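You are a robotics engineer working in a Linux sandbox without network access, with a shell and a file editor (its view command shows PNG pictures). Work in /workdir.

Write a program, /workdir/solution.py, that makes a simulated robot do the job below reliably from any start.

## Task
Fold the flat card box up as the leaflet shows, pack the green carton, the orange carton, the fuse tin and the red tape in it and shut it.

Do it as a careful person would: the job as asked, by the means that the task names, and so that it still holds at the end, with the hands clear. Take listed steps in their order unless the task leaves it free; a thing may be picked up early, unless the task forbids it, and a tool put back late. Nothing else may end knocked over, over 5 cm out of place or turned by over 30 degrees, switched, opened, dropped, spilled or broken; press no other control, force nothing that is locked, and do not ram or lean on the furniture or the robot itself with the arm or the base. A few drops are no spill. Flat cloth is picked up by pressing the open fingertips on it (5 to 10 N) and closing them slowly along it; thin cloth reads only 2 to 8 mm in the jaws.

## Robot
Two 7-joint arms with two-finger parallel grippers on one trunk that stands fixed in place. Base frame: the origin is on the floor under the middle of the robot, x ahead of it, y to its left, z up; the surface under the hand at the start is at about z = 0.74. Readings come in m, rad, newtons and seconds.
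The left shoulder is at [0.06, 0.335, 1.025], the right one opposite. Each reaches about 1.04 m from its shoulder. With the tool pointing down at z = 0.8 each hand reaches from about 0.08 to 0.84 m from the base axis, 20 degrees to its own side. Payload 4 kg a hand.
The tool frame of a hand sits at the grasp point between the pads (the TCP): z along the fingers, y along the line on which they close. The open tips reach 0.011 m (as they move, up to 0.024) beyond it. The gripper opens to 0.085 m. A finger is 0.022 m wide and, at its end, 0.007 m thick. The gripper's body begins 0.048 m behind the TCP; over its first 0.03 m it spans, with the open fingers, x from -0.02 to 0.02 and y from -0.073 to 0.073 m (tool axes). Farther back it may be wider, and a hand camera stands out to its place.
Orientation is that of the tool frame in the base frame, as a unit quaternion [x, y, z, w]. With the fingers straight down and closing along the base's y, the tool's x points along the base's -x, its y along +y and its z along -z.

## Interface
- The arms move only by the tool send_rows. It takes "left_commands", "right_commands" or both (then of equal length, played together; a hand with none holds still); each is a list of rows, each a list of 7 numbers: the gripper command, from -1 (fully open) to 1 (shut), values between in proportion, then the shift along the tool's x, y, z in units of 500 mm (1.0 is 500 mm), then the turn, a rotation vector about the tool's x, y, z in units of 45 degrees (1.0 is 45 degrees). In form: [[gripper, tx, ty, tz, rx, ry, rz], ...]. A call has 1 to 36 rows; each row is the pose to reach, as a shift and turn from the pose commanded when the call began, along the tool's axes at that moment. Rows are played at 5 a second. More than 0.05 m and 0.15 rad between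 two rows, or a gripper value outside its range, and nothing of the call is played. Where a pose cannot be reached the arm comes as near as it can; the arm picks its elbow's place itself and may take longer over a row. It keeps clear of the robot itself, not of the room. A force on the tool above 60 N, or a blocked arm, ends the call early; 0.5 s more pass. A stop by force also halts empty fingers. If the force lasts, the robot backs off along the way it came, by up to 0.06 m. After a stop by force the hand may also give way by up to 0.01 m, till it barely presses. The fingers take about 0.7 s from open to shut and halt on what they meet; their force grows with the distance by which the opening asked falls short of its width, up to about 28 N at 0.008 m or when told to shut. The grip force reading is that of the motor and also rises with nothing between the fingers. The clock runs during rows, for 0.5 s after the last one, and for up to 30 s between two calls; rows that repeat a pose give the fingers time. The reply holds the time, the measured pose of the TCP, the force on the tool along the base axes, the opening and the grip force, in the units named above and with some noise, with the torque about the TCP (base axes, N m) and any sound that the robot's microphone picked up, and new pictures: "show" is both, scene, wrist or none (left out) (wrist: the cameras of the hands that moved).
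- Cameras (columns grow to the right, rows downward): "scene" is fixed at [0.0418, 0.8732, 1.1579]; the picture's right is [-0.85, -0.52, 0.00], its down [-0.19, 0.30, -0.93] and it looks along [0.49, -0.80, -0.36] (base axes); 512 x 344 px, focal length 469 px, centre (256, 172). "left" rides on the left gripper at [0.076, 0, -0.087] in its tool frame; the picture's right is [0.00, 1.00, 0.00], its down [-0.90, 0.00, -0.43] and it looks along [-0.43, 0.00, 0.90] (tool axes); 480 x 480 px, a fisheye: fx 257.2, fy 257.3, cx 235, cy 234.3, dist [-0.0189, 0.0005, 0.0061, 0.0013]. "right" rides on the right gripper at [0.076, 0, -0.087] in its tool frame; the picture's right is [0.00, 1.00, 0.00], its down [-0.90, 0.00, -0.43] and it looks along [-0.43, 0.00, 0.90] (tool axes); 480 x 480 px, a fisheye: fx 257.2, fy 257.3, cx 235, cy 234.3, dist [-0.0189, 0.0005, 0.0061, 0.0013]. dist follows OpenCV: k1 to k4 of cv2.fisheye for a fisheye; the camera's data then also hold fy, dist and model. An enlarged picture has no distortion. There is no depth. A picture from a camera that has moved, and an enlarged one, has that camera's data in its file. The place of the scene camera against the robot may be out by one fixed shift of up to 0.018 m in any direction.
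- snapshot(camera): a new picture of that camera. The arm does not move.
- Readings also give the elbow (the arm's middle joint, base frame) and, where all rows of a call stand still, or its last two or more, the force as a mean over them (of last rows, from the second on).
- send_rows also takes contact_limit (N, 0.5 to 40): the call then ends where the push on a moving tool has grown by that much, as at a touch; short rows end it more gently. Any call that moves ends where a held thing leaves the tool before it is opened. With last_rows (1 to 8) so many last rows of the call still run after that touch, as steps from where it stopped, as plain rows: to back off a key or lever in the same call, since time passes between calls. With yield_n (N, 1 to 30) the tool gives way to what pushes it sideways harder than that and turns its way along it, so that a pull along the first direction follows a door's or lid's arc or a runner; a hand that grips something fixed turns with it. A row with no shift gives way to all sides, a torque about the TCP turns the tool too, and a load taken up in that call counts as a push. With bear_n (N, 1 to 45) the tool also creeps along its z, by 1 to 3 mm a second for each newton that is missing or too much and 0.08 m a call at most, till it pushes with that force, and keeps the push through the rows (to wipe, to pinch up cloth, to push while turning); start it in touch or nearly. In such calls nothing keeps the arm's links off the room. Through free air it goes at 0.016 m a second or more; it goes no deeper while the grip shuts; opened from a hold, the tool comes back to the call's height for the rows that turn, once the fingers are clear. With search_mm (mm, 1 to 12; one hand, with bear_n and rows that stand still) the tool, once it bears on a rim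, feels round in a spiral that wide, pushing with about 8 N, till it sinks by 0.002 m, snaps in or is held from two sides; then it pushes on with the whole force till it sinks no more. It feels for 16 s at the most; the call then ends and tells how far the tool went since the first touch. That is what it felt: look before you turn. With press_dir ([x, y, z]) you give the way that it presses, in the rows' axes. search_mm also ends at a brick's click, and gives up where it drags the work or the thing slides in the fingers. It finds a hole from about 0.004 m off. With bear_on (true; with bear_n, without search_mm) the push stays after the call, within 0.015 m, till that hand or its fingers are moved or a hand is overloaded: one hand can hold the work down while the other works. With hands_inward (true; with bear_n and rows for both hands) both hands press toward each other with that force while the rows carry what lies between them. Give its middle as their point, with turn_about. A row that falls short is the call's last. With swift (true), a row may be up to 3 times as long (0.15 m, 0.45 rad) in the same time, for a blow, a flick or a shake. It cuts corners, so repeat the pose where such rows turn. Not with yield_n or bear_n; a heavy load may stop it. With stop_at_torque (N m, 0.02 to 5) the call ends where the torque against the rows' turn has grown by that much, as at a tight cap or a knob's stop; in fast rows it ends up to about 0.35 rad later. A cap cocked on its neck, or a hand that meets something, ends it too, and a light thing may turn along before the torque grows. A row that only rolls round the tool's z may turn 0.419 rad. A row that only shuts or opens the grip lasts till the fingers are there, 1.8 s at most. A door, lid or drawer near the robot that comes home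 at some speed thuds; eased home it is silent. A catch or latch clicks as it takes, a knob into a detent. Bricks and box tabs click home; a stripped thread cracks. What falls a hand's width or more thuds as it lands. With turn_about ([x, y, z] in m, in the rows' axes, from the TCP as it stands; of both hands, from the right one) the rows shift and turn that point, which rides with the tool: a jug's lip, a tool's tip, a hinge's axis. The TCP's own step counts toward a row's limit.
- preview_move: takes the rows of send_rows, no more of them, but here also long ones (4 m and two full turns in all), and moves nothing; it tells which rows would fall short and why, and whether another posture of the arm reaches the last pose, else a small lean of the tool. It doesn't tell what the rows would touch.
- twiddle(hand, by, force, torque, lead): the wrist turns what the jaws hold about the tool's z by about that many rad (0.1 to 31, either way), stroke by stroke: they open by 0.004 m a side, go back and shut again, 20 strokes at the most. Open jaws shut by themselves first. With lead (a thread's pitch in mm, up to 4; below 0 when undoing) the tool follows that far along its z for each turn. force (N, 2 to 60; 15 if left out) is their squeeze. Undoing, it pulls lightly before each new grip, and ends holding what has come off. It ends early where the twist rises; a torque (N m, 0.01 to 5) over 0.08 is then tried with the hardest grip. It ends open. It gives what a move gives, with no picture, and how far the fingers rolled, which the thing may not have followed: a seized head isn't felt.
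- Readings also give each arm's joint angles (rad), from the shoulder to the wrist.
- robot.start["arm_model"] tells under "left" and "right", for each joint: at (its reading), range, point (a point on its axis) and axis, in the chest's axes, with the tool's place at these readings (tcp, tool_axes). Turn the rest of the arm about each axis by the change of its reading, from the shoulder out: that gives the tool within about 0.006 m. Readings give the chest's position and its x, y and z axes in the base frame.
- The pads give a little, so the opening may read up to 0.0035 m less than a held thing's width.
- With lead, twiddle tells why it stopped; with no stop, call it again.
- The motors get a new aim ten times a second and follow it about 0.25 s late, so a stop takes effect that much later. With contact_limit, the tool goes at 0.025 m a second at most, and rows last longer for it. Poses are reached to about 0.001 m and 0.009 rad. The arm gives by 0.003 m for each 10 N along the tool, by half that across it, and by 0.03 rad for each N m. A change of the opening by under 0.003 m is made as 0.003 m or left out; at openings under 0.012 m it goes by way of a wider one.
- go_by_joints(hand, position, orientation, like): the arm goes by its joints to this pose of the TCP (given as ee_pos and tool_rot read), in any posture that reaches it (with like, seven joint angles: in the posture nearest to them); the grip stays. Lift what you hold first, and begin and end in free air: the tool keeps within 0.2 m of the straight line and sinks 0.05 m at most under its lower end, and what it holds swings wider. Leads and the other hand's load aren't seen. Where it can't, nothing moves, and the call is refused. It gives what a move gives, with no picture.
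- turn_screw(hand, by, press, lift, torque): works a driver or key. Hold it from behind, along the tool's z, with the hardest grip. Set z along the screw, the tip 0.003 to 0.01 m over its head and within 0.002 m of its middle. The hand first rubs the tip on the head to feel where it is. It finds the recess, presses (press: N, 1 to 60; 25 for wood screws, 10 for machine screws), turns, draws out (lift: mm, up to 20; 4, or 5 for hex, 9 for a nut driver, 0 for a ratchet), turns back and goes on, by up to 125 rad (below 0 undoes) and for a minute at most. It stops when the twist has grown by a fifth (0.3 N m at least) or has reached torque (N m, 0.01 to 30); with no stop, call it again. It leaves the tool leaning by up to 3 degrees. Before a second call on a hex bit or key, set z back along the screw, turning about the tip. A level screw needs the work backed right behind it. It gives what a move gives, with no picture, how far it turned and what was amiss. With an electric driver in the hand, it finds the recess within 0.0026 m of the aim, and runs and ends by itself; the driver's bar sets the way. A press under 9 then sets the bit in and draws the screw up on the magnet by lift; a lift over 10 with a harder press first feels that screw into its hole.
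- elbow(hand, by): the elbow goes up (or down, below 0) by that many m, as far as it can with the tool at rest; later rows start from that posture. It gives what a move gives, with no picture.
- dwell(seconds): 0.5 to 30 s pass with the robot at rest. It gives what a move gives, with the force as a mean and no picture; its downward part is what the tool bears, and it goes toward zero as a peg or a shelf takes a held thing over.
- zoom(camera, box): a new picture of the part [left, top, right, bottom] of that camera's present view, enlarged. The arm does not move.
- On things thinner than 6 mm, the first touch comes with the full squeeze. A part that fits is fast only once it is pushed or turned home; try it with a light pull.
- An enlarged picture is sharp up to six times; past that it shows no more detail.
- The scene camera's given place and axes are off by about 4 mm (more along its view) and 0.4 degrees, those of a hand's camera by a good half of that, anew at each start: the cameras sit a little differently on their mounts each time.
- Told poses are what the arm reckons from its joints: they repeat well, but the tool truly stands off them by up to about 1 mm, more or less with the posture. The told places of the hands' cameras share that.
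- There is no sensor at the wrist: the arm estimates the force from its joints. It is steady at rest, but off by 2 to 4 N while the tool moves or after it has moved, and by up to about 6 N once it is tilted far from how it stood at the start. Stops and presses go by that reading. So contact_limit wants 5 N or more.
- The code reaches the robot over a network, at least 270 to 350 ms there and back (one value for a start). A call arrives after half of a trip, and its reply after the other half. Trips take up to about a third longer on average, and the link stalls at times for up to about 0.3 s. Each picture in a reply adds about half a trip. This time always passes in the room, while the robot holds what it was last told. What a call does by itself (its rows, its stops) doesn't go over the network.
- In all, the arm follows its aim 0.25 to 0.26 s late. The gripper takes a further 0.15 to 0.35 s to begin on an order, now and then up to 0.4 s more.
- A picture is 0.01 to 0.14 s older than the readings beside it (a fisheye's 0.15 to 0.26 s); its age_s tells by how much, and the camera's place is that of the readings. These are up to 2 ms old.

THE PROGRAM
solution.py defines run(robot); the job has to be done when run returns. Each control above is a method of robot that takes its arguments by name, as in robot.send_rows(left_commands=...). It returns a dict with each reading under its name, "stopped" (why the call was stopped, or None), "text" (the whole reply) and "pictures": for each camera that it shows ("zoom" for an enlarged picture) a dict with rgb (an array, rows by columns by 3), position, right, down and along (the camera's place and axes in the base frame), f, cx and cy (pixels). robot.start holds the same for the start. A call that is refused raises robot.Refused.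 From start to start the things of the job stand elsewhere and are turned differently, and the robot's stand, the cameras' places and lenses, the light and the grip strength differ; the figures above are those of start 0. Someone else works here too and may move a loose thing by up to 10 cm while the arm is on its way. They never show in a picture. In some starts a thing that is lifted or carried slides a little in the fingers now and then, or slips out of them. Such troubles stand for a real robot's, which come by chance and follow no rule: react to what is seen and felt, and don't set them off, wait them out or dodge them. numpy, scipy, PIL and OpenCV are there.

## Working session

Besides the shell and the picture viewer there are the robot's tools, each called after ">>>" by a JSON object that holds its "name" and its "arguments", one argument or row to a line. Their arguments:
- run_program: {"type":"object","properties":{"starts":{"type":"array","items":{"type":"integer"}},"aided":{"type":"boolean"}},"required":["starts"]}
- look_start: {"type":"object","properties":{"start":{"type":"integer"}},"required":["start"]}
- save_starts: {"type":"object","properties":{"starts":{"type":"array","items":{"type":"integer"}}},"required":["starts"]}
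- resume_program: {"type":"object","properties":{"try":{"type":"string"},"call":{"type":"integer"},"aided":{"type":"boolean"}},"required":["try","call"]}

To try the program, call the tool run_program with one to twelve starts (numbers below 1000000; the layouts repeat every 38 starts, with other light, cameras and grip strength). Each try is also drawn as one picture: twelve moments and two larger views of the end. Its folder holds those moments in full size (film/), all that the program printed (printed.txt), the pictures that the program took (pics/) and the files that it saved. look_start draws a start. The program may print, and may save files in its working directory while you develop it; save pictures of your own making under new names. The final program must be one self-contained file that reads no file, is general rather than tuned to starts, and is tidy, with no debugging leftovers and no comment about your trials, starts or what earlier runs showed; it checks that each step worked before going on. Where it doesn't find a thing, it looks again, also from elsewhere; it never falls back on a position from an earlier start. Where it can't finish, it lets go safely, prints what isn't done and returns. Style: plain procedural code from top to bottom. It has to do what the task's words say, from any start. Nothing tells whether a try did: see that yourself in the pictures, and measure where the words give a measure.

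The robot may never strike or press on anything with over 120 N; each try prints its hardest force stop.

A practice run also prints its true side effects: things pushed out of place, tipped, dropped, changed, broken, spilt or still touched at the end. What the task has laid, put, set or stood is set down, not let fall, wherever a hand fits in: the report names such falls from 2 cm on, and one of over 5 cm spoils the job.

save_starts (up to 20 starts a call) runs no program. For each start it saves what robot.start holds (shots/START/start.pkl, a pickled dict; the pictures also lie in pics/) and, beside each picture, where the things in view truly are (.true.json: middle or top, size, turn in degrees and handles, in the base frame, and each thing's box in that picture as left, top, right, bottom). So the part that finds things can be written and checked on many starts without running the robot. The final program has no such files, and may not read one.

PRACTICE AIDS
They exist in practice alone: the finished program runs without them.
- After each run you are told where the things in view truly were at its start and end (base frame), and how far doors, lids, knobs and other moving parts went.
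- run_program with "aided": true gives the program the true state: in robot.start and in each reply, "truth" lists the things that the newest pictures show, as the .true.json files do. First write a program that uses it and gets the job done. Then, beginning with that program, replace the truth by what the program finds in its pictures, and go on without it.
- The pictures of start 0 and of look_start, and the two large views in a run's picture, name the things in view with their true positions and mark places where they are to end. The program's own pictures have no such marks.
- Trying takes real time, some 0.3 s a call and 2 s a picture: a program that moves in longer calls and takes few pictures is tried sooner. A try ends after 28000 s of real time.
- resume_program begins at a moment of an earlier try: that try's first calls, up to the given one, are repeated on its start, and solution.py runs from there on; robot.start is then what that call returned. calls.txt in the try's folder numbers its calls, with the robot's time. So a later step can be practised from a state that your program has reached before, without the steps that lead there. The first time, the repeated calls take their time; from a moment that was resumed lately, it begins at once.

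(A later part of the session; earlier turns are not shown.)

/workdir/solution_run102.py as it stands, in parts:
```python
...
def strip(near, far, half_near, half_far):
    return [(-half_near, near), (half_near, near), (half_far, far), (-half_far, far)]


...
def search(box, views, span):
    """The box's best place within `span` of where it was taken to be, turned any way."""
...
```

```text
truly, parts that move: flat card box left side turns from 90 (shut) to 0 (open) degrees: 0 at the start, 0 to 161.6 on the way, 89.6 at the end; flat card box front wall turns from 90 (shut) to 0 (open) degrees: -0 at the start, -0 to 90.6 on the way, 89.4 at the end; flat card box left front ear turns from 90 (shut) to 0 (open) degrees: -0 at the start, -78.9 to 164.2 on the way, 89.6 at the end; flat card box wall top turns from 90 (shut) to 0 (open) degrees: -0 at the start, -0 to 118.4 on the way, 93.1 at the end; flat card box inner wall turns from 90 (shut) to 0 (open) degrees: 0 at the start, -0.6 to 108 on the way, 86 at the end; flat card box back wall turns from 90 (shut) to 0 (open) degrees: -0 at the start, -0.1 to 90.7 on the way, 87.2 at the end; flat card box left back ear turns from 90 (shut) to 0 (open) degrees: 0 at the start, -78.9 to 172 on the way, 89.4 at the end; flat card box right side turns from 90 (shut) to 0 (open) degrees: 0 at the start, 0 to 160.5 on the way, 89.6 at the end
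The box is folded, packed and shut.

start 8885: the program ran to its end; ended at 974 s after 377 calls; force stops 0; side effects: none; picture: runs/102_start8885/film.png
truly, at the start (base frame, m): flat card box middle [0.423, 0.063, 0.741], turned -98.0 degrees; green carton middle [0.401, -0.289, 0.765], turned -99.0 degrees; flat card box inside top [0.425, 0.063, 0.743], turned -98.0 degrees; orange carton middle [0.318, -0.276, 0.763], turned -99.0 degrees; fuse tin middle [0.42, -0.174, 0.761], turned 171.0 degrees; red tape middle [0.337, -0.161, 0.76], turned 171.0 degrees; flat card box back wall middle [0.526, 0.048, 0.741], turned to -0.0 degrees (shut 90.0, open 0.0); flat card box left back ear middle [0.543, 0.166, 0.741], turned to 0.0 degrees (shut 90.0, open 0.0); flat card box lid middle [0.624, 0.034, 0.741], turned to 0.0 degrees (shut 90.0, open 0.0); flat card box left lid wing middle [0.643, 0.141, 0.741], turned to 0.0 degrees (shut 90.0, open 0.0); flat card box left side middle [0.44, 0.181, 0.741], turned to 0.0 degrees (shut 90.0, open 0.0); flat card box right back ear middle [0.508, -0.07, 0.741], turned to 0.0 degrees (shut 90.0, open 0.0); flat card box right lid wing middle [0.611, -0.075, 0.741], turned to 0.0 degrees (shut 90.0, open 0.0); small goods board middle [0.37, -0.221, 0.745], turned 171.0 degrees; flat card box right side middle [0.406, -0.055, 0.741], turned to 0.0 degrees (shut 90.0, open 0.0); flat card box lid flap middle [0.718, 0.02, 0.741], turned to 0.0 degrees (shut 90.0, open 0.0)
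truly, at the end (base frame, m): flat card box middle [0.515, 0.037, 0.741], turned 1.0 degrees; flat card box inside top [0.515, 0.039, 0.743], turned 1.0 degrees; flat card box wall top middle [0.517, -0.042, 0.786], turned to 92.4 degrees (shut 90.0, open 0.0); flat card box front wall middle [0.517, -0.045, 0.764], turned to 89.4 degrees (shut 90.0, open 0.0); flat card box lid flap middle [0.516, -0.033, 0.769], turned to 86.8 degrees (shut 90.0, open 0.0); flat card box inner wall middle [0.517, -0.038, 0.764], turned to 86.7 degrees (shut 90.0, open 0.0); flat card box lid middle [0.515, 0.044, 0.787], turned to 92.6 degrees (shut 90.0, open 0.0); flat card box left lid wing middle [0.426, 0.039, 0.77], turned to 98.1 degrees (shut 90.0, open 0.0); flat card box right lid wing middle [0.605, 0.043, 0.77], turned to 97.8 degrees (shut 90.0, open 0.0); flat card box left side middle [0.419, 0.035, 0.764], turned to 89.5 degrees (shut 90.0, open 0.0); flat card box right side middle [0.612, 0.039, 0.764], turned to 89.5 degrees (shut 90.0, open 0.0); flat card box back wall middle [0.514, 0.12, 0.764], turned to 87.2 degrees (shut 90.0, open 0.0); flat card box left back ear middle [0.443, 0.114, 0.764], turned to 89.4 degrees (shut 90.0, open 0.0); flat card box right back ear middle [0.585, 0.117, 0.764], turned to 89.4 degrees (shut 90.0, open 0.0); small goods board middle [0.37, -0.222, 0.745], turned 171.0 degrees; blue t-shirt middle [0.602, 0.635, 0.786], its own corners (two of the hem, then the upper outer ends) [[0.56, 0.537, 0.742], [0.578, 0.568, 0.741], [0.642, 0.538, 0.77], [0.628, 0.539, 0.744]], the middle of its top edge [0.624, 0.693, 0.819], 12% lying open
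truly, parts that move: flat card box back wall turns from 90 (shut) to 0 (open) degrees: -0 at the start, -0.4 to 90.7 on the way, 87.2 at the end; flat card box left back ear turns from 90 (shut) to 0 (open) degrees: 0 at the start, -78.5 to 172 on the way, 89.4 at the end; flat card box lid turns from 90 (shut) to 0 (open) degrees: 0 at the start, -0.5 to 92.6 on the way, 92.6 at the end; flat card box left lid wing turns from 90 (shut) to 0 (open) degrees: 0 at the start, 0 to 172 on the way, 98.1 at the end; flat card box left side turns from 90 (shut) to 0 (open) degrees: 0 at the start, 0 to 160.8 on the way, 89.5 at the end; flat card box right back ear turns from 90 (shut) to 0 (open) degrees: 0 at the start, -77.7 to 172 on the way, 89.4 at the end; flat card box right lid wing turns from 90 (shut) to 0 (open) degrees: 0 at the start, 0 to 172 on the way, 97.8 at the end; flat card box right side turns from 90 (shut) to 0 (open) degrees: 0 at the start, 0 to 160.6 on the way, 89.5 at the end
The box is folded, packed and shut.
```

```bash
cd /workdir; cmp solution.py solution_run102.py && cmp solution.py runs/102_start8885/solution.py && echo same; python3 - <<'EOF'
import glob,re
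from PIL import Image,ImageDraw
ims=[];ends=[]
for d in sorted(glob.glob('runs/102_start*')):
    p=sorted(glob.glob(d+'/pics/*_right.png'),key=lambda f:int(re.search(r'/(\d+)_right',f).group(1)))
    print(d,len(p),len(glob.glob(d+'/pics/*_left.png')),open(d+'/printed.txt').read().strip())
    for L,f,box in ((ims,p[-3],(80,40,400,360)),(ends,p[-1],(80,120,400,440))):
        im=Image.open(f).convert('RGB').crop(box); ImageDraw.Draw(im).text((3,3),d[-4:],fill=(255,255,0)); L.append(im)
for L,o in ((ims,'inside_102.png'),(ends,'shut_102.png')):
    M=Image.new('RGB',(320*4,320*3))
    for k,i in enumerate(L): M.paste(i,((k%4)*320,(k//4)*320))
    M.save(o)
EOF
```

```text
same
runs/102_start8019 32 19 The box is folded, packed and shut.
runs/102_start8097 32 19 The box is folded, packed and shut.
runs/102_start8175 33 20 The box is folded, packed and shut.
runs/102_start8254 35 19 The box is folded, packed and shut.
runs/102_start8333 33 18 The box is folded, packed and shut.
runs/102_start8414 35 18 The box is folded, packed and shut.
runs/102_start8492 32 19 The box is folded, packed and shut.
runs/102_start8571 32 19 The box is folded, packed and shut.
runs/102_start8649 35 19 The box is folded, packed and shut.
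runs/102_start8726 32 19 The box is folded, packed and shut.
runs/102_start8805 35 21 The box is folded, packed and shut.
runs/102_start8885 33 20 The box is folded, packed and shut.
```

View /workdir/inside_102.png

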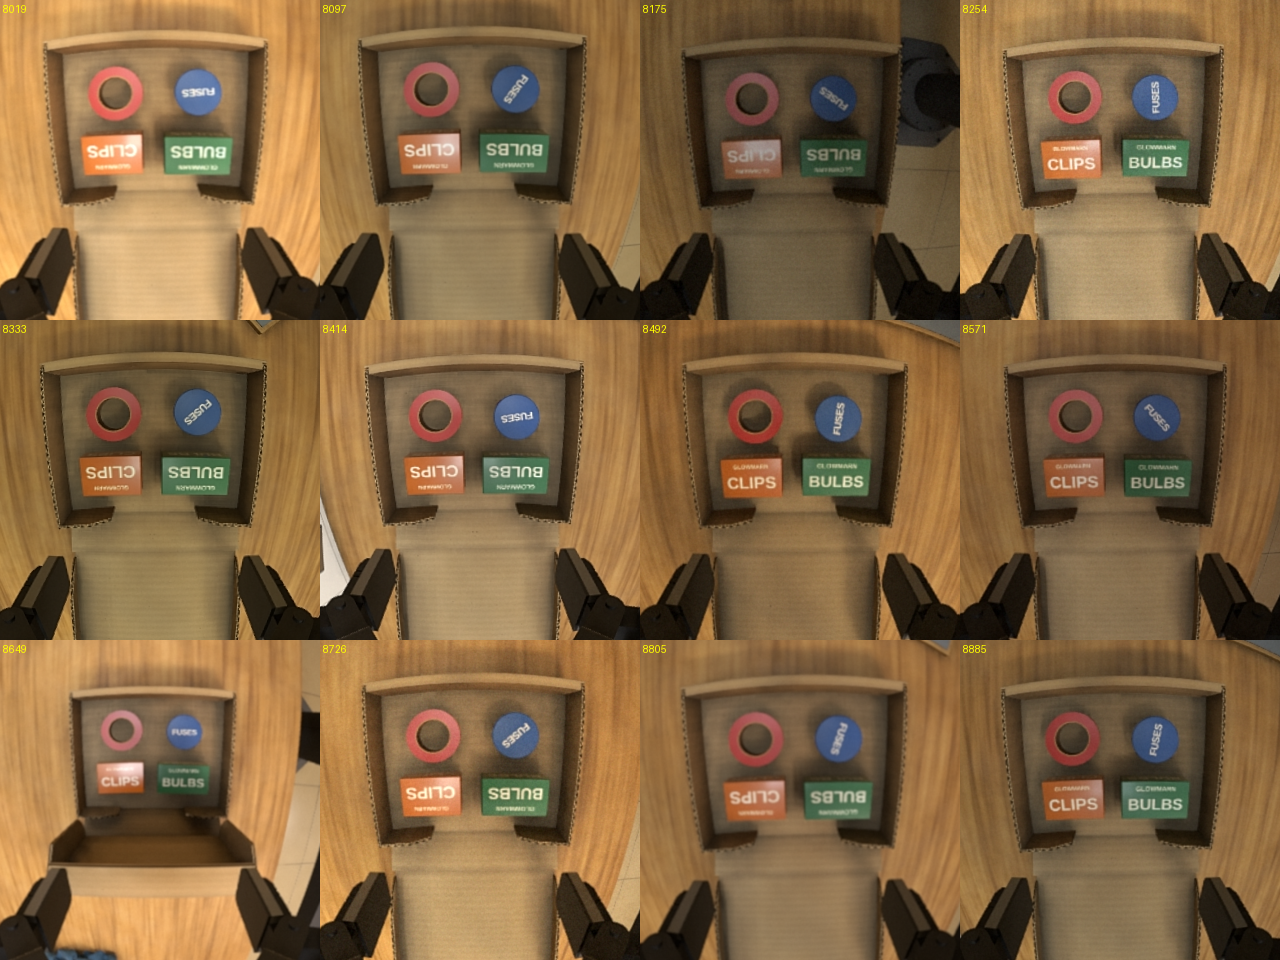

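View /workdir/shut_102.png

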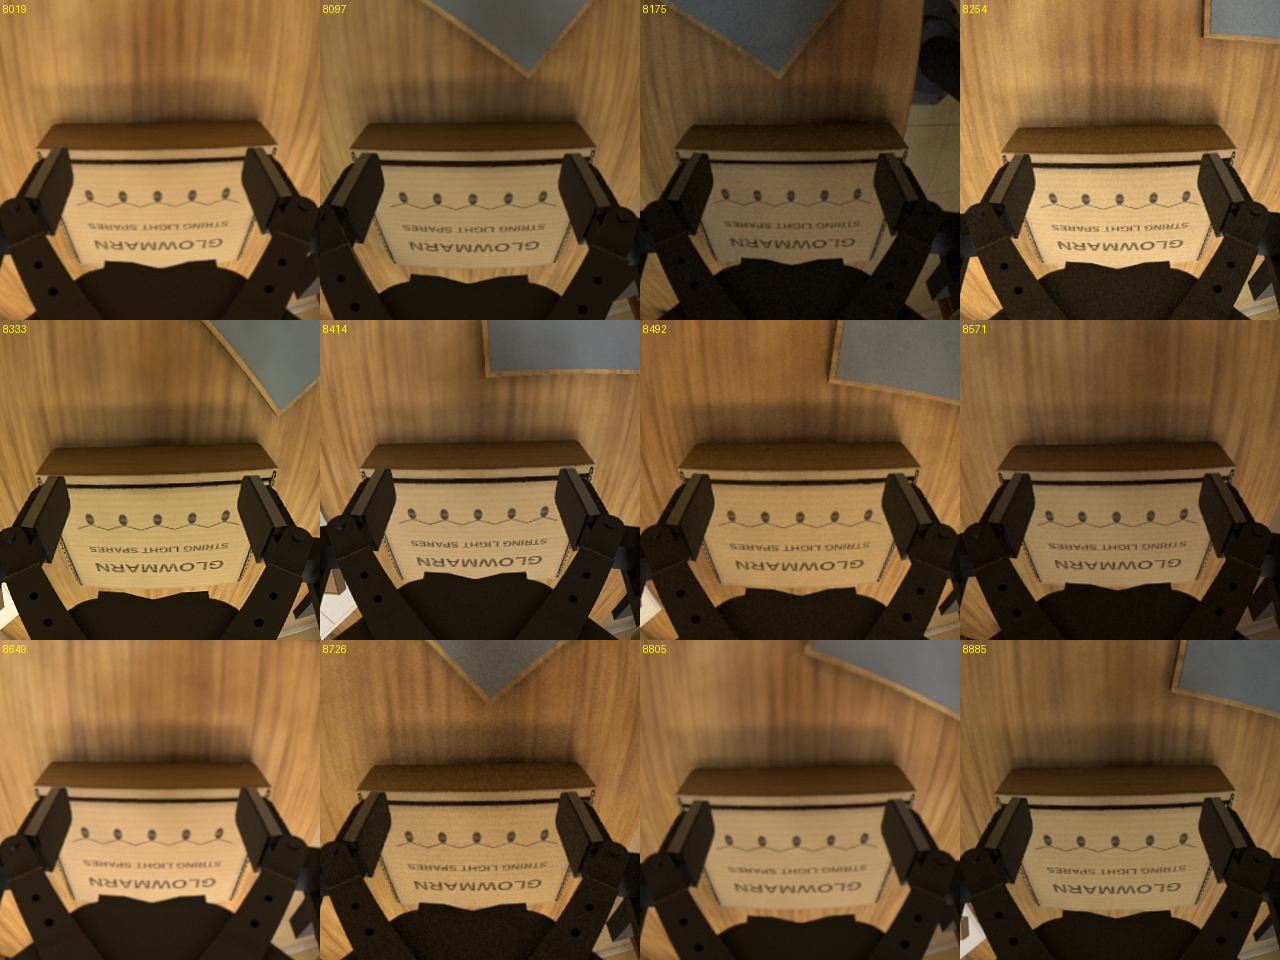

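```bash
cd /workdir && python3 - <<'EOF'
import glob,re
from PIL import Image,ImageDraw
S=['8019','8175','8254','8333','8414','8649','8805','8885']; w=112
M=Image.new('RGB',(w*18,w*len(S)))
for r,s in enumerate(S):
    p=sorted(glob.glob('runs/102_start%s/pics/*_right.png'%s),key=lambda f:int(re.search(r'/(\d+)_right',f).group(1)))
    for k,f in enumerate(p[-18:]):
        im=Image.open(f).convert('RGB').crop((70,30,410,370)).resize((w,w),Image.LANCZOS); ImageDraw.Draw(im).text((2,2),s+' '+f.split('/')[-1][:3],fill=(255,255,0)); M.paste(im,(k*w,r*w))
M.save('m.png')
EOF
for s in 8019 8175 8254 8333 8414 8649 8805 8885; do echo $s $(awk '$4=="snapshot"{printf "%d ", $1-p; p=$1}' runs/102_start$s/calls.txt); done
```

```text
8019 2 2 2 2 3 2 2 2 2 19 2 9 2 19 2 16 2 16 2 19 2 26 2 8 2 16 2 12 2 20 2 20 2 20 3 3 6 7 3 6 7 3 6 7 3 6 7 24 2
8175 4 2 2 2 3 2 2 2 2 19 2 19 2 8 2 19 2 16 2 16 2 19 2 26 2 8 2 16 2 12 2 20 2 20 2 20 3 3 6 7 3 6 7 3 6 7 4 6 7 24 2
8254 4 2 2 2 3 2 2 2 2 19 2 9 2 19 2 16 2 16 2 19 2 26 2 8 2 16 2 12 2 20 2 20 2 20 3 3 6 7 3 6 7 3 6 7 3 6 7 3 6 7 24 2
8333 2 2 2 2 3 2 2 2 2 19 2 11 2 19 2 16 2 16 2 19 2 26 2 8 2 16 2 12 2 20 2 20 2 20 3 3 6 7 3 6 7 3 6 7 3 6 7 24 2
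8414 4 2 2 2 3 2 2 2 2 19 2 8 2 19 2 16 2 16 2 19 2 26 2 8 2 16 2 12 2 20 2 20 2 21 2 20 3 3 6 7 3 6 7 3 6 7 3 6 7 24 2
8649 2 2 2 2 3 2 2 2 2 19 2 9 2 19 2 16 2 16 2 19 2 26 2 8 2 16 2 12 2 20 2 20 2 20 3 3 6 7 3 6 7 3 6 7 3 6 7 25 4 8 24 2
8805 4 2 2 2 3 2 2 2 2 19 2 19 2 19 2 8 2 19 2 16 2 16 2 19 2 26 2 8 2 16 2 12 2 20 2 20 2 20 3 3 6 7 3 6 7 3 6 7 3 3 6 7 24 2
8885 2 2 2 2 3 2 2 2 2 19 2 9 2 19 2 19 2 16 2 16 2 19 2 26 2 8 2 16 2 12 2 20 2 20 2 20 3 3 6 7 3 6 7 3 6 7 3 6 7 24 2
```

View /workdir/m.png

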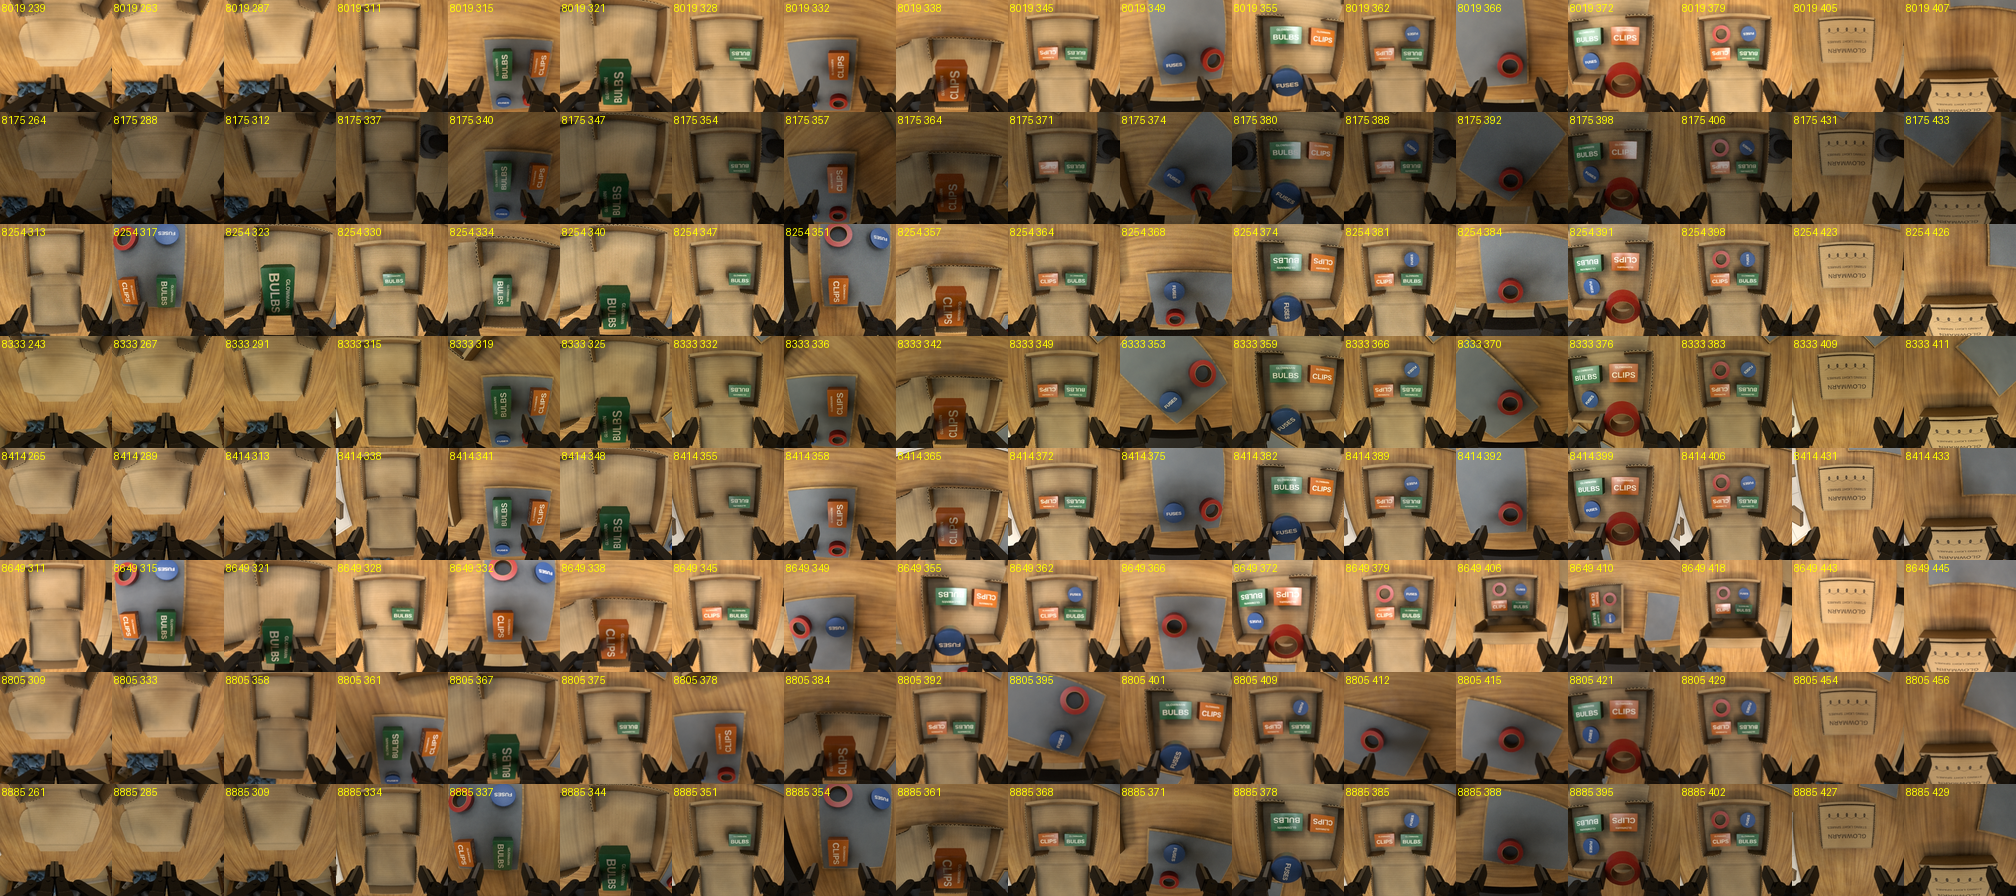

